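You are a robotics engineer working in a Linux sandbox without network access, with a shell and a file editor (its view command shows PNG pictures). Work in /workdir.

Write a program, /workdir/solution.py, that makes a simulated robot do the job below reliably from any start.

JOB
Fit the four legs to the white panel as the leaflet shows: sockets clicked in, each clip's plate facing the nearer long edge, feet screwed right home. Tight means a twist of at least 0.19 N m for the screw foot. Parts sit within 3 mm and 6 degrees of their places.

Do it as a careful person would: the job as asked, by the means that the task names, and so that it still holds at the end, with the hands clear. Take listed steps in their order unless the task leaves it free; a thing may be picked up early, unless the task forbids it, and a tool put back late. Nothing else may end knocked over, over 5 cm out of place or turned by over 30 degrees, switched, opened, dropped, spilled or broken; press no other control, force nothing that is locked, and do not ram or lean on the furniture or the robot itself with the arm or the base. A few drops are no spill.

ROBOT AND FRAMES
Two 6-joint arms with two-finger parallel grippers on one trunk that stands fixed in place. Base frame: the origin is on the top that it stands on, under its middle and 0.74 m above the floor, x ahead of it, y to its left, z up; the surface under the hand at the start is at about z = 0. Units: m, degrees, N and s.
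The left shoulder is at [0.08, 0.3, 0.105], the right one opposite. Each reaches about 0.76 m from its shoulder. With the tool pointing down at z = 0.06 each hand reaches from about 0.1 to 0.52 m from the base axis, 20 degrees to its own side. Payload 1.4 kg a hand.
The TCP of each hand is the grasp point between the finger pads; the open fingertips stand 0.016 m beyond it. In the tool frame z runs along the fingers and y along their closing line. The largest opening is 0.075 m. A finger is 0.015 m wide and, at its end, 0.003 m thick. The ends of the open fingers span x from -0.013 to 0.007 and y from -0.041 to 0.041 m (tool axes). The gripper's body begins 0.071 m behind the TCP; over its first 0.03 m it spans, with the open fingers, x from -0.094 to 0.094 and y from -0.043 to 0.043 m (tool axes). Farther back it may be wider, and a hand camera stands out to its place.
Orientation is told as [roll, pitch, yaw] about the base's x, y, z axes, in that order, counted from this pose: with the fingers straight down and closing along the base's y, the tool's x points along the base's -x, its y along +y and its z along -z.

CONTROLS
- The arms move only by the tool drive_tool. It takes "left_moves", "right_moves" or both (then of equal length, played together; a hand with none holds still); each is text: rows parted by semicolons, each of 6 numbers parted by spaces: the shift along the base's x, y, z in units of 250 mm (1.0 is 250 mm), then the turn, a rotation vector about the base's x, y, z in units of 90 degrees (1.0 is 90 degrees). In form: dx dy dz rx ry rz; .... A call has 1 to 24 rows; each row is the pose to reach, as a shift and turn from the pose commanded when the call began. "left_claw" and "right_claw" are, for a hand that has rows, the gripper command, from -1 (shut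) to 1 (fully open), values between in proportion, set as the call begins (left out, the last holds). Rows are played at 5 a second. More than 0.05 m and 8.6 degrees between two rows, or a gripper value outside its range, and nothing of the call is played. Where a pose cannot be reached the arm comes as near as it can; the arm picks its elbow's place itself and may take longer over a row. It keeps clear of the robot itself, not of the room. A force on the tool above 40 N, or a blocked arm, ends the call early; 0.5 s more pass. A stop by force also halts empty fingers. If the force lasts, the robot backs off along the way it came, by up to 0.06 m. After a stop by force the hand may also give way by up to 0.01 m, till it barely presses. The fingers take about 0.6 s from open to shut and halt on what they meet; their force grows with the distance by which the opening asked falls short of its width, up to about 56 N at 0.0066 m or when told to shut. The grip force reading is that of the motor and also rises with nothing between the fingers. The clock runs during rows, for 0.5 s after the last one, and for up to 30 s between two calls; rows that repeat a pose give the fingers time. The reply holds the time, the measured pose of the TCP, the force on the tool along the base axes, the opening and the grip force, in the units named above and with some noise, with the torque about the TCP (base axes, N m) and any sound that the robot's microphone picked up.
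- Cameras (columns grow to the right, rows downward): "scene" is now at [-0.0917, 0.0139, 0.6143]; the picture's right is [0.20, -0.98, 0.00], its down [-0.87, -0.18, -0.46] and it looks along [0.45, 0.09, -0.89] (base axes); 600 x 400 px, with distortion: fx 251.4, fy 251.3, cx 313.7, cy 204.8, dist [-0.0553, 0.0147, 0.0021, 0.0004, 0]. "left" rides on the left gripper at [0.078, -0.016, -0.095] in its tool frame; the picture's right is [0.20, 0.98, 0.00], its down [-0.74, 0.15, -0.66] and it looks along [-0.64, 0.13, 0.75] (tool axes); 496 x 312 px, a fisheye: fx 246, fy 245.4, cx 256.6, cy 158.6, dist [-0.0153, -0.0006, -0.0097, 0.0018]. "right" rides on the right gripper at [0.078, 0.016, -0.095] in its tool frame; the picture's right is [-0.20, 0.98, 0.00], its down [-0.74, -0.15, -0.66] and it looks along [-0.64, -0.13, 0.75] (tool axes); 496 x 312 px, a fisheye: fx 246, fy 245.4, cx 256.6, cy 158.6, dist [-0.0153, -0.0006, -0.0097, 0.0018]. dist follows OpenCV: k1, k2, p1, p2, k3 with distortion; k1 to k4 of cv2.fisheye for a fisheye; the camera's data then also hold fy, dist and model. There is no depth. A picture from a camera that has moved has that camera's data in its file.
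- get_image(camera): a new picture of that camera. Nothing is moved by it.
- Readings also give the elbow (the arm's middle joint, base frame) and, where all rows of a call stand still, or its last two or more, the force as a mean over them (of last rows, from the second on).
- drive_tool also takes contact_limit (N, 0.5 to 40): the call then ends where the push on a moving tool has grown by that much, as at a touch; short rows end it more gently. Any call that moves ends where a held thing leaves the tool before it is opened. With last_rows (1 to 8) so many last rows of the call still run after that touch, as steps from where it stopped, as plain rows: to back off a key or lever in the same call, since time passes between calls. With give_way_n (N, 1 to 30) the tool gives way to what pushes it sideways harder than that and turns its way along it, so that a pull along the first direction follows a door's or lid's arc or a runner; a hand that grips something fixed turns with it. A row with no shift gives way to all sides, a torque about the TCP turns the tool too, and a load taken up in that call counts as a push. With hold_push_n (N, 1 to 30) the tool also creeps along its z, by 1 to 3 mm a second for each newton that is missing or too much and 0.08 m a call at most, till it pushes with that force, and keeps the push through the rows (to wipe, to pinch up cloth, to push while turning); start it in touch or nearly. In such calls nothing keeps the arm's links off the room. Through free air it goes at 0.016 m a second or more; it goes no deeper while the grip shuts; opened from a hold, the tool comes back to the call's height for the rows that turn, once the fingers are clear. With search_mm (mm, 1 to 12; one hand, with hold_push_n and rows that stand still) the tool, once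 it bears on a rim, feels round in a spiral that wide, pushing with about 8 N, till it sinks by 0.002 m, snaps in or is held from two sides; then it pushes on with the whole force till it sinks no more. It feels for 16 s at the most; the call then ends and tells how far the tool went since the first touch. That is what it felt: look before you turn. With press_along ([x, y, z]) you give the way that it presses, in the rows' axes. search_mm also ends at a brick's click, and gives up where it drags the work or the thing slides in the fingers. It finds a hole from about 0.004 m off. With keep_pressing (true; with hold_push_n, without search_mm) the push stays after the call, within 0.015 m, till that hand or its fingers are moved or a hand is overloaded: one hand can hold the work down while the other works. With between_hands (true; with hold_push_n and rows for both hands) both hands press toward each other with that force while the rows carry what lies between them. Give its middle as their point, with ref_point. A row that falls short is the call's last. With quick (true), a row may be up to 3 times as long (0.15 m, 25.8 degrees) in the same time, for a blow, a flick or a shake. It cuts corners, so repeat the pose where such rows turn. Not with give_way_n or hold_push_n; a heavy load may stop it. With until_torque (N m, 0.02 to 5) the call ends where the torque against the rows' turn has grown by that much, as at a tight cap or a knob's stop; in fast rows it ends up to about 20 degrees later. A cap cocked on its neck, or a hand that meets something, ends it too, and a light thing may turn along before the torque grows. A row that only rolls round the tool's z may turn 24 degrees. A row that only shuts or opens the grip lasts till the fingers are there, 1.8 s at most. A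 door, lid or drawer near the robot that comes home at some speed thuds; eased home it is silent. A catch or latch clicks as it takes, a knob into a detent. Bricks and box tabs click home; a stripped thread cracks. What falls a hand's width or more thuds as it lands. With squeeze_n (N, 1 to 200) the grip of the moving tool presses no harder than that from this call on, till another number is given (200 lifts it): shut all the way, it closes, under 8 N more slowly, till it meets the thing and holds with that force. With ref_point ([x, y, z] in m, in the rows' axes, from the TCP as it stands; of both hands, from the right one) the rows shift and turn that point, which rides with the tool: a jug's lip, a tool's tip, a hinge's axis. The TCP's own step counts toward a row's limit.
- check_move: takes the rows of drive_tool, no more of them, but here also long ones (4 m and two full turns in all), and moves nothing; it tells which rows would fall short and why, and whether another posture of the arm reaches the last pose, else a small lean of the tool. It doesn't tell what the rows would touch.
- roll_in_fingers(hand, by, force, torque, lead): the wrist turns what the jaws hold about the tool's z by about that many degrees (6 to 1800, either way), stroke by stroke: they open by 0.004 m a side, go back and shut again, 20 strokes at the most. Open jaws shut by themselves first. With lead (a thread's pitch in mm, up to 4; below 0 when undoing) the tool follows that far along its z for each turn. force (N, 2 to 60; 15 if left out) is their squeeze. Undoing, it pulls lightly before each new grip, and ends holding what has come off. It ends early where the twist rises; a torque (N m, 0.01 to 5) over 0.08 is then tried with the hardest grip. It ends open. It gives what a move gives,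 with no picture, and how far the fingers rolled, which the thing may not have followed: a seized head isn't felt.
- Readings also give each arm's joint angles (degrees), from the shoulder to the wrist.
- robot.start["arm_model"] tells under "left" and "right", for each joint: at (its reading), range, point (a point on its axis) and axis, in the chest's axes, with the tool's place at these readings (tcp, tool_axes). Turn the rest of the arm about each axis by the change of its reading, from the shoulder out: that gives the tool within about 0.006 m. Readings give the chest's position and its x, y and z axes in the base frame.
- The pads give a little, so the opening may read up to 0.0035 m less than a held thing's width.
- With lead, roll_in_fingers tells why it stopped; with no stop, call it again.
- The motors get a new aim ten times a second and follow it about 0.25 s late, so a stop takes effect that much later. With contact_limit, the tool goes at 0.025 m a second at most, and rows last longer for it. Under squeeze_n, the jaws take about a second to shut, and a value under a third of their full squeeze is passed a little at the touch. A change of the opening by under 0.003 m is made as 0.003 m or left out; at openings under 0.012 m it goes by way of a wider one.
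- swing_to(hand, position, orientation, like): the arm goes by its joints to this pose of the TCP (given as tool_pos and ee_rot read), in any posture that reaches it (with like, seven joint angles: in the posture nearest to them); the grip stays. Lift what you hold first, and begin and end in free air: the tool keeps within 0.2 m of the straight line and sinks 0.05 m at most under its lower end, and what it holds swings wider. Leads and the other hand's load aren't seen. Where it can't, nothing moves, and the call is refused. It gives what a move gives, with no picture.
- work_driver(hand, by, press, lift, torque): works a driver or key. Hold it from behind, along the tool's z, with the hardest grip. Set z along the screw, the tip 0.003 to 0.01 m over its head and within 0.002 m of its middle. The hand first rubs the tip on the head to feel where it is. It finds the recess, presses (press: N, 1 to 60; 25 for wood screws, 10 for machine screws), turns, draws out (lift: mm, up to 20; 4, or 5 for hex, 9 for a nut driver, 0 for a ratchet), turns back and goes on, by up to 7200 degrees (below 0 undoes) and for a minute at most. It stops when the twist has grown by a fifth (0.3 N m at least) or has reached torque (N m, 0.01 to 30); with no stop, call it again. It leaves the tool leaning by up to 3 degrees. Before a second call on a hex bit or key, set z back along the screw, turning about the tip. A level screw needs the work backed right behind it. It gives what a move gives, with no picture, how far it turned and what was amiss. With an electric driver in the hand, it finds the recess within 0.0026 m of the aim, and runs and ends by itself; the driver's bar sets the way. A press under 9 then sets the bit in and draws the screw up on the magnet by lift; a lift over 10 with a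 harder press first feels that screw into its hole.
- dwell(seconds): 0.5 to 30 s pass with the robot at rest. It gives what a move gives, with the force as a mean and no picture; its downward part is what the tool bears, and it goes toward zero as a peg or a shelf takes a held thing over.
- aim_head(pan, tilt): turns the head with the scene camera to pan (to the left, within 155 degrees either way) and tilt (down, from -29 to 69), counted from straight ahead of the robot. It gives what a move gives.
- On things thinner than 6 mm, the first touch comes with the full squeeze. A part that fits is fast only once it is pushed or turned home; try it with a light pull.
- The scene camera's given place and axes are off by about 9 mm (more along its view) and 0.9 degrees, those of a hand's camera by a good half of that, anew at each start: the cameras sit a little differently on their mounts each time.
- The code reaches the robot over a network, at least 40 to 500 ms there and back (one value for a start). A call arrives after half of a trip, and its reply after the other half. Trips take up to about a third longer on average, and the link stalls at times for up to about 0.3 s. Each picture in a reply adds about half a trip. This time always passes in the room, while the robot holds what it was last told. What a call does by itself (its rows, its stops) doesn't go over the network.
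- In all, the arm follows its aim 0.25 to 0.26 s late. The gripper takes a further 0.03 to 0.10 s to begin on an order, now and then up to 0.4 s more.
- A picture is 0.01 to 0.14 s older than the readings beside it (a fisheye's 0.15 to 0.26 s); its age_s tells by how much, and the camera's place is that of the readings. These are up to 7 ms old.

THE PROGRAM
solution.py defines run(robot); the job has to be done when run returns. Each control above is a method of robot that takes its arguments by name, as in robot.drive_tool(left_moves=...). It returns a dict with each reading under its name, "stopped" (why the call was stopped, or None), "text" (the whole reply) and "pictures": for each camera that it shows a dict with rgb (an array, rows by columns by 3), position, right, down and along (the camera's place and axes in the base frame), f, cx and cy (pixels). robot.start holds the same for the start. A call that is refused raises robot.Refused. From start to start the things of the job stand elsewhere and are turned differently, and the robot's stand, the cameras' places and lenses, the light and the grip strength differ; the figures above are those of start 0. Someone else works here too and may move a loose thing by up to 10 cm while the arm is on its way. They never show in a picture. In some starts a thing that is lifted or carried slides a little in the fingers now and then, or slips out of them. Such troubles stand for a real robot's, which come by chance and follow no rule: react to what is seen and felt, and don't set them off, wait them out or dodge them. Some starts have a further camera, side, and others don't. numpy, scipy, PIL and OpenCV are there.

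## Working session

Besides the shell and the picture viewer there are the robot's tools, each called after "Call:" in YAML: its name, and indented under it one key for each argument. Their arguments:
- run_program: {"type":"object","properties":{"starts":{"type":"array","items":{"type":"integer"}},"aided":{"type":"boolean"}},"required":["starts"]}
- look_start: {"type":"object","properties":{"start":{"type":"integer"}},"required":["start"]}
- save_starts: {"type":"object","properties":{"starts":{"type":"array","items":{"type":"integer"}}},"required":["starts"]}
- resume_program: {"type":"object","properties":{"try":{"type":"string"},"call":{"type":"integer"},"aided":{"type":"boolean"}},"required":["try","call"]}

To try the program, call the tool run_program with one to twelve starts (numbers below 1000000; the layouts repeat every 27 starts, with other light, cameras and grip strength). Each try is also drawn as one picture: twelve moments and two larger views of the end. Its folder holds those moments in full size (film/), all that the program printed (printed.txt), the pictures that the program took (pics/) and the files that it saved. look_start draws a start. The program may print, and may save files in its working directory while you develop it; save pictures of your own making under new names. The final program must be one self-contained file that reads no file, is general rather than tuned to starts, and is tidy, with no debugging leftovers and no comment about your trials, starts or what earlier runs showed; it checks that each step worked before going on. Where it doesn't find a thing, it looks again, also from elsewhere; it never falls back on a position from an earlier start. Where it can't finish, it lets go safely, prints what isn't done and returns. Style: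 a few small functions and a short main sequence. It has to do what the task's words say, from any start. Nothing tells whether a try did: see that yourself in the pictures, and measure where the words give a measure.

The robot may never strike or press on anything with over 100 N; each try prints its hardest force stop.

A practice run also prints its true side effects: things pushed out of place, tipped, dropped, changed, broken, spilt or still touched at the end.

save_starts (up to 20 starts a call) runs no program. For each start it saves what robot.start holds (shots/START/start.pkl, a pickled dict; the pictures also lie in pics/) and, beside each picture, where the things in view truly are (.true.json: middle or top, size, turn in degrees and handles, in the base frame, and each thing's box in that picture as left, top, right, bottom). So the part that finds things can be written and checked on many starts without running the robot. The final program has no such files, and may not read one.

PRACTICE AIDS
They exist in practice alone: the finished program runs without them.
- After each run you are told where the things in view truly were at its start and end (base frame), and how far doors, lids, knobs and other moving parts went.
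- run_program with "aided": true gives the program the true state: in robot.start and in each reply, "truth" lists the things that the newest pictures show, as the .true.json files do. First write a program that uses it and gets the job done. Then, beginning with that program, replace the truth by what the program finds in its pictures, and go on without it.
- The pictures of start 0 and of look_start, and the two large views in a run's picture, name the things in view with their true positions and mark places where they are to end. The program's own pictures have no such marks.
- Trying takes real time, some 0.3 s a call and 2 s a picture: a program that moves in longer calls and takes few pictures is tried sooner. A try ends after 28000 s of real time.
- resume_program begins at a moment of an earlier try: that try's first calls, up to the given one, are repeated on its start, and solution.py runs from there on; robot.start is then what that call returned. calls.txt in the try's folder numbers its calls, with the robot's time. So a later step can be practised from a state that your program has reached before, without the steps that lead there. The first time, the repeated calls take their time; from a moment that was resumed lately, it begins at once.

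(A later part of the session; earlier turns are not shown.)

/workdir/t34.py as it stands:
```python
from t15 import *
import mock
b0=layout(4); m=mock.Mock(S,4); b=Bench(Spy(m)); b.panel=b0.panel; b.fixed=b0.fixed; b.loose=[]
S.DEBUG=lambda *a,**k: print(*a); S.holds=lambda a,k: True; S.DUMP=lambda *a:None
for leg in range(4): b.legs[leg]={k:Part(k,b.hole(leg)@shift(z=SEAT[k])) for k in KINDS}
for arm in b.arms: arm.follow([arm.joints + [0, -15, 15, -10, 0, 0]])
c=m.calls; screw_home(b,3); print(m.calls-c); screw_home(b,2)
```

```bash
cd /workdir; sed -i 's/^S.DEBUG=/S.Twister.twist=lambda s: 0.3; S.find_fitted=lambda v,p,k,*a: (p[k].pose@turn(z=2),0.5); S.DEBUG=/' t34.py; timeout 300 python t34.py 2>&1 | tail -8 | cut -c1-200
```

```text
   stroke 60 -60 18 0 [0.3] [0.2 0.3 0.7] [-11.4  14.8 -26.2] 
   stroke 60 -60 18 0 [0.3] [0.2 0.3 0.7] [-11.4  14.8 -26.2] 
   stroke 60 -60 18 0 [0.3] [0.2 0.3 0.7] [-11.4  14.8 -26.2] 
   stroke 60 -60 18 0 [0.3] [0.2 0.3 0.7] [-11.4  14.8 -26.2] 
   stroke 60 -60 18 0 [0.3] [0.2 0.3 0.7] [-11.4  14.8 -26.2] 
   stroke 22.0 -22.0 25 6 [0.3 0.3 0.3 0.3] [0.2 0.3 0.7] [-51.   60.9 -59.1] 
   stroke 6 -7 27 7 [0.3 0.3] [0.2 0.3 0.7] [-53.5  68.5 -62.3] 
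  clip 0.5 2.0 [0. 0. 0.] 
```

Call:
run_program:
  starts: [27,55,83,112,142,174,206,235,267,296]
  aided: true

```text
start 27: the program ran to its end; ended at 3684 s after 2719 calls; force stops 0; side effects: none; picture: runs/038_start27/film.png
truly, at the start (base frame, m): leg tube middle [0.125, 0.189, 0.048], turned -131.0 degrees; plinth clip middle [0.259, -0.095, 0.035], turned -90.0 degrees; leg tube middle [0.393, 0.677, 0.048], turned 156.0 degrees; plinth clip middle [0.262, -0.171, 0.035], turned -80.0 degrees; leg tube middle [0.189, 0.696, 0.048], turned 146.0 degrees; plinth clip middle [0.259, -0.245, 0.035], turned -90.0 degrees; leg tube middle [0.482, 0.544, 0.048], turned 68.0 degrees; plinth clip middle [0.287, -0.333, 0.038], turned 174.0 degrees; leg socket middle [0.293, 0.329, 0.02], turned -53.0 degrees; screw foot middle [0.409, -0.085, 0.02], turned 80.0 degrees; leg socket middle [0.169, 0.42, 0.02], turned 172.0 degrees; screw foot middle [0.209, -0.016, 0.019], turned 143.0 degrees; leg socket middle [0.357, 0.473, 0.034], turned 44.0 degrees; screw foot middle [0.435, -0.28, 0.019], turned 100.0 degrees; leg socket middle [0.265, 0.62, 0.034], turned -90.0 degrees; screw foot middle [0.369, -0.441, 0.019], turned -101.0 degrees
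truly, at the end (base frame, m): leg tube middle [0.265, 0.25, 0.071], turned -70.0 degrees; plinth clip middle [0.259, 0.25, 0.055], turned -92.0 degrees; leg tube middle [0.405, 0.05, 0.071], turned 141.0 degrees; plinth clip middle [0.259, 0.05, 0.055], turned -91.0 degrees; leg tube middle [0.265, 0.05, 0.071], turned 4.0 degrees; plinth clip middle [0.411, 0.25, 0.055], turned 89.0 degrees; leg tube middle [0.405, 0.25, 0.071], turned 46.0 degrees; plinth clip middle [0.411, 0.05, 0.055], turned 88.0 degrees; leg socket middle [0.405, 0.05, 0.026], turned -146.0 degrees; screw foot middle [0.405, 0.25, 0.114], turned 127.0 degrees; leg socket middle [0.405, 0.25, 0.026], turned 87.0 degrees; screw foot middle [0.265, 0.25, 0.114], turned -75.0 degrees; leg socket middle [0.265, 0.25, 0.026], turned -16.0 degrees; screw foot middle [0.265, 0.05, 0.114], turned 123.0 degrees; leg socket middle [0.265, 0.05, 0.026], turned 158.0 degrees; screw foot middle [0.405, 0.05, 0.114], turned 33.0 degrees

start 55: the program ran to its end; ended at 3433 s after 2787 calls; force stops 0; side effects: none; picture: runs/038_start55/film.png
truly, at the start (base frame, m): leg tube middle [0.365, 0.413, 0.048], turned 115.0 degrees; plinth clip middle [0.209, -0.045, 0.035], turned -90.0 degrees; leg tube middle [0.036, 0.451, 0.048], turned 155.0 degrees; plinth clip middle [0.209, -0.122, 0.035], turned -95.0 degrees; leg tube middle [0.41, 0.733, 0.048], turned -107.0 degrees; plinth clip middle [0.286, -0.103, 0.035], turned 51.0 degrees; leg tube middle [0.034, 0.535, 0.048], turned -38.0 degrees; plinth clip middle [0.228, -0.202, 0.039], turned -92.0 degrees; leg socket middle [0.215, 0.445, 0.034], turned -90.0 degrees; screw foot middle [0.178, 0.029, 0.019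], turned 92.0 degrees; leg socket middle [0.215, 0.52, 0.034], turned -90.0 degrees; screw foot middle [0.505, -0.023, 0.019], turned -2.0 degrees; leg socket middle [0.136, 0.652, 0.02], turned -175.0 degrees; screw foot middle [0.408, -0.22, 0.019], turned 113.0 degrees; leg socket middle [0.217, 0.75, 0.02], turned 136.0 degrees; screw foot middle [0.099, -0.091, 0.019], turned -165.0 degrees
truly, at the end (base frame, m): leg tube middle [0.355, 0.3, 0.071], turned 170.0 degrees; plinth clip middle [0.209, 0.1, 0.055], turned -92.0 degrees; leg tube middle [0.215, 0.3, 0.071], turned 39.0 degrees; plinth clip middle [0.208, 0.3, 0.055], turned -85.0 degrees; leg tube middle [0.215, 0.1, 0.071], turned -162.0 degrees; plinth clip middle [0.361, 0.3, 0.055], turned 87.0 degrees; leg tube middle [0.355, 0.1, 0.071], turned -107.0 degrees; plinth clip middle [0.361, 0.1, 0.055], turned 92.0 degrees; leg socket middle [0.355, 0.3, 0.026], turned -139.0 degrees; screw foot middle [0.078, -0.002, 0.019], turned 101.0 degrees; leg socket middle [0.215, 0.1, 0.026], turned 151.0 degrees; leg socket middle [0.355, 0.1, 0.026], turned 63.0 degrees; screw foot middle [0.215, 0.1, 0.114], turned -151.0 degrees; leg socket middle [0.215, 0.3, 0.026], turned 101.0 degrees
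Not finished: a foot is no longer where it was

start 83: the program ran to its end; ended at 2407 s after 2012 calls; force stops 0; side effects: none; picture: runs/038_start83/film.png
truly, at the start (base frame, m): leg tube middle [0.428, 0.298, 0.048], turned 135.0 degrees; plinth clip middle [0.282, -0.154, 0.039], turned -47.0 degrees; leg tube middle [0.265, 0.266, 0.048], turned -169.0 degrees; plinth clip middle [0.259, -0.22, 0.035], turned -90.0 degrees; leg tube middle [0.339, 0.628, 0.048], turned 139.0 degrees; plinth clip middle [0.259, -0.295, 0.035], turned -90.0 degrees; leg tube middle [0.417, 0.519, 0.048], turned -153.0 degrees; plinth clip middle [0.243, -0.367, 0.038], turned 66.0 degrees; leg socket middle [0.194, 0.376, 0.02], turned -50.0 degrees; screw foot middle [0.099, 0.07, 0.019], turned 176.0 degrees; leg socket middle [0.157, 0.47, 0.02], turned 157.0 degrees; screw foot middle [0.183, -0.448, 0.019], turned -111.0 degrees; leg socket middle [0.265, 0.495, 0.034], turned -90.0 degrees; screw foot middle [0.375, -0.436, 0.019], turned -88.0 degrees; leg socket middle [0.264, 0.662, 0.02], turned 140.0 degrees; screw foot middle [0.418, -0.3, 0.019], turned -53.0 degrees
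truly, at the end (base frame, m): leg tube middle [0.405, 0.2, 0.07], turned 129.0 degrees; plinth clip middle [0.259, 0.0, 0.055], turned -91.0 degrees; leg tube middle [0.405, 0.0, 0.071], turned -146.0 degrees; plinth clip middle [0.411, 0.2, 0.055], turned 91.0 degrees; leg tube middle [0.264, 0.201, 0.071], turned 63.0 degrees; plinth clip middle [0.412, 0.0, 0.055], turned 89.0 degrees; leg tube middle [0.265, 0.0, 0.07], turned -176.0 degrees; plinth clip middle [0.259, 0.2, 0.055], turned -84.0 degrees; leg socket middle [0.405, 0.0, 0.026], turned -170.0 degrees; screw foot middle [0.405, 0.2, 0.114], turned -52.0 degrees; leg socket middle [0.405, 0.2, 0.026], turned 50.0 degrees; screw foot middle [0.264, 0.202, 0.124], turned 101.0 degrees; leg socket middle [0.265, 0.2, 0.026], turned -167.0 degrees; screw foot middle [0.265, 0.0, 0.114], turned 49.0 degrees; leg socket middle [0.265, 0.0, 0.026], turned -21.0 degrees; screw foot middle [0.405, 0.0, 0.114], turned 58.0 degrees
Not finished: a pose is out of the right arm's reach

start 112: the program ran to its end; ended at 1816 s after 1529 calls; force stops 0; side effects: legs clip3 is still touched; picture: runs/038_start112/film.png
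truly, at the start (base frame, m): leg tube middle [0.073, 0.478, 0.048], turned 74.0 degrees; plinth clip middle [0.277, -0.048, 0.035], turned 52.0 degrees; leg tube middle [0.366, 0.472, 0.048], turned 73.0 degrees; plinth clip middle [0.253, -0.133, 0.035], turned 2.0 degrees; leg tube middle [0.294, 0.764, 0.048], turned -115.0 degrees; plinth clip middle [0.209, -0.195, 0.035], turned -90.0 degrees; leg tube middle [0.461, 0.581, 0.048], turned -64.0 degrees; plinth clip middle [0.199, -0.262, 0.039], turned 43.0 degrees; leg socket middle [0.237, 0.375, 0.02], turned -146.0 degrees; screw foot middle [0.321, 0.029, 0.019], turned 96.0 degrees; leg socket middle [0.215, 0.52, 0.034], turned -90.0 degrees; screw foot middle [0.107, 0.119, 0.019], turned 33.0 degrees; leg socket middle [0.387, 0.579, 0.02], turned -103.0 degrees; screw foot middle [0.45, -0.223, 0.019], turned 87.0 degrees; leg socket middle [0.215, 0.67, 0.034], turned -90.0 degrees; screw foot middle [0.258, -0.345, 0.019], turned -32.0 degrees
truly, at the end (base frame, m): leg tube middle [0.215, 0.3, 0.071], turned -17.0 degrees; plinth clip middle [0.36, 0.3, 0.055], turned 95.0 degrees; leg tube middle [0.355, 0.3, 0.071], turned 48.0 degrees; plinth clip middle [0.361, 0.101, 0.055], turned 94.0 degrees; leg tube middle [0.355, 0.1, 0.071], turned 152.0 degrees; plinth clip middle [0.21, 0.099, 0.055], turned -86.0 degrees; leg tube middle [0.215, 0.1, 0.071], turned -139.0 degrees; plinth clip middle [0.201, 0.295, 0.156], turned -72.0 degrees; leg socket middle [0.215, 0.3, 0.026], turned -137.0 degrees; screw foot middle [0.321, 0.029, 0.019], turned 96.0 degrees; leg socket middle [0.215, 0.1, 0.026], turned 176.0 degrees; screw foot middle [0.107, 0.119, 0.019], turned 33.0 degrees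; leg socket middle [0.355, 0.1, 0.026], turned -147.0 degrees; screw foot middle [0.45, -0.223, 0.019], turned 87.0 degrees; leg socket middle [0.355, 0.3, 0.026], turned -155.0 degrees; screw foot middle [0.258, -0.345, 0.019], turned -32.0 degrees
Not finished: a pose is out of the left arm's reach

start 142: the program ran to its end; ended at 857 s after 979 calls; force stops 0; side effects: legs clip3 is still touched; picture: runs/038_start142/film.png
truly, at the start (base frame, m): leg tube middle [0.49, 0.425, 0.048], turned 150.0 degrees; plinth clip middle [0.269, -0.014, 0.038], turned 85.0 degrees; leg tube middle [0.18, 0.437, 0.048], turned -167.0 degrees; plinth clip middle [0.259, -0.07, 0.035], turned -90.0 degrees; leg tube middle [0.112, 0.444, 0.048], turned 41.0 degrees; plinth clip middle [0.249, -0.186, 0.035], turned -88.0 degrees; leg tube middle [0.51, 0.512, 0.048], turned -174.0 degrees; plinth clip middle [0.336, -0.228, 0.035], turned 7.0 degrees; leg socket middle [0.265, 0.495, 0.034], turned -90.0 degrees; screw foot middle [0.412, -0.124, 0.02], turned 54.0 degrees; leg socket middle [0.206, 0.593, 0.022], turned -14.0 degrees; screw foot middle [0.448, 0.068, 0.019], turned -31.0 degrees; leg socket middle [0.172, 0.688, 0.02], turned 102.0 degrees; screw foot middle [0.44, -0.284, 0.019], turned 31.0 degrees; leg socket middle [0.233, 0.815, 0.02], turned -116.0 degrees; screw foot middle [0.115, 0.068, 0.019], turned 149.0 degrees
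truly, at the end (base frame, m): leg tube middle [0.405, 0.35, 0.071], turned 134.0 degrees; plinth clip middle [0.412, 0.35, 0.055], turned 95.0 degrees; leg tube middle [0.265, 0.15, 0.071], turned 88.0 degrees; plinth clip middle [0.259, -0.071, 0.035], turned -91.0 degrees; leg tube middle [0.266, 0.35, 0.071], turned -45.0 degrees; plinth clip middle [0.249, -0.186, 0.035], turned -88.0 degrees; leg tube middle [0.406, 0.15, 0.071], turned 138.0 degrees; plinth clip middle [0.414, 0.155, 0.16], turned 95.0 degrees; leg socket middle [0.265, 0.15, 0.026], turned -175.0 degrees; screw foot middle [0.412, -0.124, 0.02], turned 54.0 degrees; leg socket middle [0.405, 0.15, 0.026], turned 143.0 degrees; screw foot middle [0.448, 0.068, 0.019], turned -31.0 degrees; leg socket middle [0.265, 0.35, 0.026], turned 56.0 degrees; screw foot middle [0.44, -0.284, 0.019], turned 31.0 degrees; leg socket middle [0.405, 0.35, 0.026], turned -171.0 degrees; screw foot middle [0.115, 0.068, 0.019], turned 149.0 degrees
Not finished: a clip cannot be put down as it is held

start 174: the program ran to its end; ended at 2009 s after 1376 calls; force stops 0; side effects: none; picture: runs/038_start174/film.png
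truly, at the start (base frame, m): leg tube middle [0.449, 0.416, 0.048], turned -33.0 degrees; plinth clip middle [0.259, 0.005, 0.035], turned -90.0 degrees; plinth clip middle [0.286, -0.074, 0.039], turned -51.0 degrees; leg tube middle [0.201, 0.629, 0.048], turned 20.0 degrees; plinth clip middle [0.365, -0.084, 0.035], turned 99.0 degrees; leg tube middle [0.014, 0.474, 0.048], turned -21.0 degrees; plinth clip middle [0.259, -0.22, 0.035], turned -90.0 degrees; leg socket middle [0.265, 0.495, 0.034], turned -90.0 degrees; screw foot middle [0.142, 0.07, 0.019], turned 170.0 degrees; leg socket middle [0.414, 0.542, 0.022], turned 130.0 degrees; screw foot middle [0.437, 0.036, 0.019], turned 38.0 degrees; leg socket middle [0.265, 0.645, 0.034], turned -90.0 degrees; screw foot middle [0.172, -0.235, 0.019], turned -4.0 degrees; leg socket middle [0.363, 0.727, 0.034], turned 23.0 degrees; screw foot middle [0.402, -0.272, 0.02], turned 138.0 degrees; leaflet middle [0.608, 0.209, 0.133], turned -84.0 degrees
truly, at the end (base frame, m): leg tube middle [0.449, 0.416, 0.048], turned -33.0 degrees; plinth clip middle [0.259, 0.005, 0.035], turned -90.0 degrees; leg tube middle [0.185, 0.393, 0.048], turned 39.0 degrees; plinth clip middle [0.286, -0.074, 0.039], turned -51.0 degrees; leg tube middle [0.202, 0.639, 0.048], turned 25.0 degrees; plinth clip middle [0.365, -0.084, 0.035], turned 99.0 degrees; leg tube middle [0.014, 0.474, 0.048], turned -21.0 degrees; plinth clip middle [0.259, -0.22, 0.035], turned -90.0 degrees; leg socket middle [0.265, 0.35, 0.027], turned -116.0 degrees; screw foot middle [0.142, 0.07, 0.019], turned 170.0 degrees; leg socket middle [0.405, 0.15, 0.026], turned 81.0 degrees; screw foot middle [0.437, 0.036, 0.019], turned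 38.0 degrees; leg socket middle [0.265, 0.15, 0.026], turned -175.0 degrees; screw foot middle [0.172, -0.235, 0.019], turned -4.0 degrees; leg socket middle [0.405, 0.35, 0.026], turned -22.0 degrees; screw foot middle [0.402, -0.272, 0.02], turned 138.0 degrees
Not finished: the fingers met something at a tube

start 206: the program ran to its end; ended at 3477 s after 2349 calls; force stops 0; side effects: none; picture: runs/038_start206/film.png
truly, at the start (base frame, m): leg tube middle [0.476, 0.363, 0.048], turned 44.0 degrees; plinth clip middle [0.259, -0.145, 0.035], turned -90.0 degrees; leg tube middle [0.073, 0.506, 0.048], turned -152.0 degrees; plinth clip middle [0.262, -0.221, 0.035], turned -88.0 degrees; leg tube middle [0.514, 0.519, 0.048], turned -113.0 degrees; plinth clip middle [0.261, -0.294, 0.035], turned -93.0 degrees; leg tube middle [0.411, 0.464, 0.048], turned 156.0 degrees; plinth clip middle [0.259, -0.37, 0.035], turned -90.0 degrees; leg socket middle [0.196, 0.331, 0.02], turned 39.0 degrees; screw foot middle [0.43, -0.176, 0.019], turned 26.0 degrees; leg socket middle [0.205, 0.417, 0.022], turned -118.0 degrees; screw foot middle [0.424, -0.34, 0.019], turned 76.0 degrees; leg socket middle [0.265, 0.495, 0.034], turned -90.0 degrees; screw foot middle [0.148, -0.085, 0.019], turned 98.0 degrees; screw foot middle [0.154, -0.248, 0.019], turned -148.0 degrees; leaflet middle [0.642, 0.066, 0.133], turned -72.0 degrees
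truly, at the end (base frame, m): leg tube middle [0.265, 0.0, 0.071], turned 48.0 degrees; plinth clip middle [0.26, 0.2, 0.055], turned -84.0 degrees; leg tube middle [0.265, 0.2, 0.071], turned 94.0 degrees; plinth clip middle [0.258, 0.0, 0.055], turned -91.0 degrees; leg tube middle [0.405, 0.0, 0.07], turned -108.0 degrees; plinth clip middle [0.411, 0.2, 0.055], turned 90.0 degrees; leg tube middle [0.405, 0.2, 0.071], turned 164.0 degrees; plinth clip middle [0.411, 0.0, 0.055], turned 91.0 degrees; leg socket middle [0.405, 0.0, 0.026], turned -75.0 degrees; screw foot middle [0.405, 0.0, 0.114], turned 119.0 degrees; leg socket middle [0.265, 0.0, 0.026], turned 86.0 degrees; screw foot middle [0.265, 0.0, 0.114], turned -152.0 degrees; leg socket middle [0.265, 0.2, 0.026], turned -164.0 degrees; screw foot middle [0.405, 0.2, 0.114], turned -141.0 degrees; leg socket middle [0.405, 0.2, 0.026], turned -12.0 degrees; screw foot middle [0.185, -0.303, 0.019], turned -150.0 degrees
Not finished: no foot can be got to its place

start 235: the program ran to its end; ended at 879 s after 636 calls; force stops 0; side effects: none; picture: runs/038_start235/film.png
truly, at the start (base frame, m): leg tube middle [0.447, 0.491, 0.048], turned -123.0 degrees; plinth clip middle [0.382, -0.023, 0.035], turned 115.0 degrees; leg tube middle [0.355, 0.57, 0.048], turned -90.0 degrees; plinth clip middle [0.259, -0.07, 0.035], turned -90.0 degrees; leg tube middle [0.121, 0.439, 0.048], turned 42.0 degrees; plinth clip middle [0.259, -0.145, 0.035], turned -90.0 degrees; leg tube middle [0.142, 0.578, 0.048], turned 159.0 degrees; plinth clip middle [0.333, -0.217, 0.035], turned 81.0 degrees; leg socket middle [0.207, 0.462, 0.022], turned -13.0 degrees; screw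 foot middle [0.089, 0.083, 0.019], turned 73.0 degrees; leg socket middle [0.265, 0.57, 0.034], turned -90.0 degrees; screw foot middle [0.11, -0.176, 0.019], turned -20.0 degrees; leg socket middle [0.265, 0.645, 0.034], turned -90.0 degrees; screw foot middle [0.467, 0.041, 0.019], turned 81.0 degrees; leg socket middle [0.274, 0.789, 0.02], turned -145.0 degrees; screw foot middle [0.164, -0.08, 0.019], turned -86.0 degrees
truly, at the end (base frame, m): leg tube middle [0.447, 0.491, 0.048], turned -123.0 degrees; plinth clip middle [0.382, -0.023, 0.035], turned 115.0 degrees; plinth clip middle [0.259, -0.07, 0.035], turned -90.0 degrees; leg tube middle [0.121, 0.439, 0.048], turned 42.0 degrees; plinth clip middle [0.259, -0.145, 0.035], turned -90.0 degrees; leg tube middle [0.142, 0.578, 0.048], turned 159.0 degrees; plinth clip middle [0.333, -0.217, 0.035], turned 81.0 degrees; leg socket middle [0.207, 0.462, 0.022], turned -13.0 degrees; screw foot middle [0.089, 0.083, 0.019], turned 73.0 degrees; leg socket middle [0.265, 0.15, 0.026], turned 166.0 degrees; screw foot middle [0.11, -0.176, 0.019], turned -20.0 degrees; leg socket middle [0.265, 0.35, 0.026], turned -123.0 degrees; screw foot middle [0.467, 0.041, 0.019], turned 81.0 degrees; screw foot middle [0.164, -0.08, 0.019], turned -86.0 degrees
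Not finished: a socket is no longer where it was

start 267: the program ran to its end; ended at 3171 s after 2471 calls; force stops 1, the hardest at 40 N; side effects: none; picture: runs/038_start267/film.png
truly, at the start (base frame, m): leg tube middle [0.527, 0.322, 0.048], turned 89.0 degrees; plinth clip middle [0.26, -0.147, 0.035], turned -95.0 degrees; leg tube middle [0.121, 0.159, 0.048], turned 11.0 degrees; plinth clip middle [0.259, -0.22, 0.035], turned -90.0 degrees; leg tube middle [0.181, 0.652, 0.048], turned -176.0 degrees; plinth clip middle [0.328, -0.259, 0.035], turned -177.0 degrees; leg tube middle [0.087, 0.516, 0.048], turned 100.0 degrees; plinth clip middle [0.283, -0.395, 0.037], turned 177.0 degrees; leg socket middle [0.166, 0.332, 0.02], turned -84.0 degrees; screw foot middle [0.138, 0.026, 0.019], turned -53.0 degrees; leg socket middle [0.165, 0.451, 0.02], turned 168.0 degrees; screw foot middle [0.427, -0.068, 0.019], turned 48.0 degrees; leg socket middle [0.265, 0.495, 0.034], turned -90.0 degrees; screw foot middle [0.286, -0.468, 0.019], turned -158.0 degrees; leg socket middle [0.415, 0.516, 0.022], turned 101.0 degrees; screw foot middle [0.413, -0.386, 0.02], turned 91.0 degrees
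truly, at the end (base frame, m): leg tube middle [0.265, 0.2, 0.071], turned 17.0 degrees; plinth clip middle [0.259, 0.2, 0.055], turned -91.0 degrees; leg tube middle [0.405, 0.0, 0.071], turned 60.0 degrees; plinth clip middle [0.259, 0.0, 0.055], turned -91.0 degrees; leg tube middle [0.405, 0.2, 0.071], turned 160.0 degrees; plinth clip middle [0.412, 0.0, 0.055], turned 91.0 degrees; leg tube middle [0.265, 0.0, 0.071], turned -94.0 degrees; plinth clip middle [0.411, 0.2, 0.055], turned 90.0 degrees; leg socket middle [0.265, 0.0, 0.026], turned -130.0 degrees; screw foot middle [0.405, 0.2, 0.114], turned 75.0 degrees; leg socket middle [0.405, 0.2, 0.026], turned 67.0 degrees; screw foot middle [0.265, 0.2, 0.114], turned 42.0 degrees; leg socket middle [0.265, 0.2, 0.026], turned -176.0 degrees; screw foot middle [0.405, -0.001, 0.114], turned -10.0 degrees; leg socket middle [0.405, 0.0, 0.026], turned 70.0 degrees; screw foot middle [0.265, 0.0, 0.114], turned 120.0 degrees

start 296: the program ran to its end; ended at 1255 s after 982 calls; force stops 0; side effects: none; picture: runs/038_start296/film.png
truly, at the start (base frame, m): leg tube middle [0.086, 0.595, 0.048], turned -95.0 degrees; plinth clip middle [0.259, -0.095, 0.035], turned -90.0 degrees; leg tube middle [0.092, 0.501, 0.048], turned 54.0 degrees; plinth clip middle [0.318, -0.167, 0.035], turned -49.0 degrees; leg tube middle [0.419, 0.534, 0.048], turned 33.0 degrees; plinth clip middle [0.259, -0.245, 0.035], turned -90.0 degrees; leg tube middle [0.46, 0.624, 0.048], turned 11.0 degrees; plinth clip middle [0.264, -0.335, 0.038], turned 45.0 degrees; leg socket middle [0.238, 0.328, 0.02], turned 84.0 degrees; screw foot middle [0.125, 0.085, 0.019], turned 126.0 degrees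; leg socket middle [0.167, 0.473, 0.02], turned -155.0 degrees; screw foot middle [0.288, -0.019, 0.019], turned 79.0 degrees; leg socket middle [0.265, 0.545, 0.034], turned -90.0 degrees; screw foot middle [0.414, -0.277, 0.02], turned 90.0 degrees; leg socket middle [0.265, 0.62, 0.034], turned -90.0 degrees; screw foot middle [0.368, -0.426, 0.019], turned -122.0 degrees
truly, at the end (base frame, m): leg tube middle [0.265, 0.049, 0.071], turned 128.0 degrees; plinth clip middle [0.259, -0.095, 0.035], turned -90.0 degrees; leg tube middle [0.092, 0.501, 0.048], turned 54.0 degrees; plinth clip middle [0.318, -0.167, 0.035], turned -49.0 degrees; leg tube middle [0.405, 0.25, 0.071], turned -4.0 degrees; plinth clip middle [0.259, -0.245, 0.035], turned -90.0 degrees; leg tube middle [0.405, 0.05, 0.071], turned -65.0 degrees; plinth clip middle [0.264, -0.335, 0.038], turned 45.0 degrees; leg socket middle [0.405, 0.25, 0.026], turned -12.0 degrees; screw foot middle [0.125, 0.085, 0.019], turned 126.0 degrees; leg socket middle [0.405, 0.05, 0.026], turned 109.0 degrees; screw foot middle [0.288, -0.019, 0.019], turned 79.0 degrees; leg socket middle [0.265, 0.25, 0.026], turned -146.0 degrees; screw foot middle [0.414, -0.277, 0.02], turned 90.0 degrees; leg socket middle [0.265, 0.05, 0.026], turned 154.0 degrees; screw foot middle [0.368, -0.426, 0.019], turned -122.0 degrees
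Not finished: no tube can be got to its place
```

```bash
cd /workdir; cat > sm.sh <<'E'
#!/bin/bash
# compact summary of a run
for d in runs/$1_start*; do echo "== ${d#*start}: $(awk '/ move /{printf "%s%s%s", (n?":"n" ":" "), substr($3,1,1), ($5=="None"?">":$5); n=0} / hop /{n++} /screw leg/{printf "%s S%s", (n?":"n:""), $4; n=0} /FAILED/{$2=""; printf " [%s]", $0} /!!/&&!/heard/{printf " !%s", $1}' $d/log.txt | cut -c1-900)"; done
E
chmod +x sm.sh; ./sm.sh 038
cat > lg.sh <<'E'
#!/bin/bash
# lg.sh run_start from to
awk -v a=$2 -v b=$3 '/^[0-9]/{c=$1} c>=a&&c<=b' runs/$1/log.txt | grep -v "${4:-^   \| site \| grasp lean}" | cut -c1-${5:-170}
E
chmod +x lg.sh
```

```text
== 112:  s2:1 s1:1 s0:1 s3:1 t1:1 t0:1 t2:1 t3:2 c1:1 c0 [933  a clip does not go into its place]:30 c0:4 c2:2 c> c3 [1523  a clip does not go into its place] [1525  a pose is out of the left arm's reach] [1527  a pose is out of the left arm's reach] [1528  a pose is out of the left arm's reach] [1529  a pose is out of the left arm's reach]
== 142:  s2:1 s3:1 s1:1 s0:1 t1:1 t0:1 t2:1 t3:1 c1:5 c0 [969  a clip does not go into its place] [973  a clip cannot be put down as it is held] [975  a clip cannot be put down as it is held] [977  a clip cannot be put down as it is held] [979  a clip cannot be put down as it is held]
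== 174:  s3:1 s2:1 s1:1 s0 !347:2 t2 [666  a tube does not go into its place]:30 t2 [783  the fingers met something at a tube] t2 [877  the fingers met something at a tube] t2 [1260  a tube does not go into its place]:30 t2 [1376  the fingers met something at a tube]
== 206:  s3:1 s1:1 s2:1 s0:1 t1:8 t2:3 t3:2 t0:1 c2:1 c3:1 c> c1 [1115  a clip does not go into its place]:30 c1:10 c> c0:1 f1:1 S1 f2:1 S2 f0:1 S0 f> [1984  a foot is no longer where it was] [2067  no foot can be got to its place] [2162  no foot can be got to its place] [2254  no foot can be got to its place] [2349  no foot can be got to its place]
== 235:  s3:1 s2:1 s1 [258  a socket is no longer where it was] s1 [353  a socket is no longer where it was] s1 [443  a socket is no longer where it was] s1 [541  a socket is no longer where it was] s1 [636  a socket is no longer where it was]
== 267:  s3:1 s1:1 s2:1 s0:1 t1:1 t2:1 t3 !487 [566  a tube sticks on the way to its place]:9 t3:1 t0:4 c2:3 c3:1 c0 [1249  a clip sticks on the way to its place]:27 c0:10 c> c1:1 f2:1 S2 f1:1 S1 f0:1 S0 f3:1 S3
== 27:  s3:1 s2:1 s1:1 s0:2 t2:6 t1:1 t0:1 t3:1 c3:1 c2:1 c> c1:4 c> c0 [1178  a clip does not go into its place]:30 c0 [1566  a clip does not go into its place]:30 c0:4 f2:1 S2 f1 [1995  the fingers met something at a foot] f1:1 S1 f0:1 S0 f3:1 S3
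== 296:  s3:1 s2:1 s1 [309  no socket can be got to its place]:1 s0:1 t2:1 t1:2 t0 [619  no tube can be got to its place] [700  no tube can be got to its place] [795  no tube can be got to its place] [887  no tube can be got to its place] [982  no tube can be got to its place]
== 55:  s2:1 s1:1 s0:1 s3:1 t1:1 t0:1 t2:1 t3:1 c1:6 c2:1 c> c0:1 c> c3 [1160  a clip does not go into its place]:30 c3 [1553  a clip does not go into its place]:30 c3:1 f1:1 S1 f2:1 S2 f0:1 S0 [2395  no foot can be got to its place] f3 [2500  a foot is no longer where it was] f> [2594  a foot is no longer where it was] [2689  no foot can be got to its place] f3 [2787  a foot is no longer where it was]
== 83:  s3:1 s1:1 s2:1 s0:1 t1:1 t2:1 t3:1 t0:7 c2:5 c0:28 c> c1:28 c> c3:1 f2:1 S2 f0:1 S0 f1:1 S1 f3 [2004  a pose is out of the right arm's reach] [2006  a pose is out of the right arm's reach] [2008  a pose is out of the right arm's reach] [2010  a pose is out of the right arm's reach] [2012  a pose is out of the right arm's reach]
```

```bash
cd /workdir && ls && wc -l src/*.py && cat mk.sh sm.sh lg.sh
```

```text
an1.py
bot0.py
cal1.py
cal2.py
cal3.py
cal4.py
cal5.py
cal6.py
cal7.py
cal8.py
cal9.py
cal_0.pkl
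cal_26.pkl
cal_8.pkl
e1.py
ed.py
exp1.py
exp2.py
exp3.py
geo1.py
kin0.py
lg.sh
lib0.py
loose_0.pkl
loose_12.pkl
loose_17.pkl
loose_5.pkl
mk.sh
mock.py
o0.txt
o1.txt
off.py
old
p1.txt
p2.txt
pics
runs
selfs_in.pkl
selfx.npy
sh.py
shots
sm.sh
solution.py
src
src_032
start0
t1.py
t10.py
t11.py
t12.py
t13.py
t14.py
t15.py
t16.py
t17.py
t18.py
t19.py
t2.py
t20.py
t21.py
t22.py
t23.py
t24.py
t25.py
t26.py
t27.py
t28.py
t29.py
t3.py
t30.py
t31.py
t32.py
t33.py
t34.py
t4.py
t40.py
t41.py
t42.py
t43.py
t44.py
t5.py
t6.py
t7.py
t8.py
t9.py
tip1.py
tools.py
v
x1.py
x10.py
x11.py
x12.py
x13.py
x14.py
x15.py
x16.py
x17.py
x18.py
x2.py
x3.py
x4.py
x5.py
x6.py
x7.py
x7a.py
x8.py
x9.py
x9a.py
xs.py
  116 src/a_geom.py
   75 src/b_view.py
  154 src/c_arm.py
  102 src/d_room.py
  154 src/e_cal.py
  134 src/f_parts.py
   88 src/g_grasp.py
   85 src/h_survey.py
   78 src/i_bench.py
   50 src/j_plan.py
  110 src/k_carry.py
  119 src/l_fit.py
  127 src/m_screw.py
   55 src/y_main.py
   57 src/z_debug.py
 1504 total
#!/bin/bash
cd /workdir; cat src/[a-y]_*.py src/z_debug.py "$@" > solution.py; python -c "import solution"
#!/bin/bash
# compact summary of a run
for d in runs/$1_start*; do echo "== ${d#*start}: $(awk '/ move /{printf "%s%s%s", (n?":"n" ":" "), substr($3,1,1), ($5=="None"?">":$5); n=0} / hop /{n++} /screw leg/{printf "%s S%s", (n?":"n:""), $4; n=0} /FAILED/{$2=""; printf " [%s]", $0} /!!/&&!/heard/{printf " !%s", $1}' $d/log.txt | cut -c1-900)"; done
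#!/bin/bash
# lg.sh run_start from to
awk -v a=$2 -v b=$3 '/^[0-9]/{c=$1} c>=a&&c<=b' runs/$1/log.txt | grep -v "${4:-^   \| site \| grasp lean}" | cut -c1-${5:-170}
```

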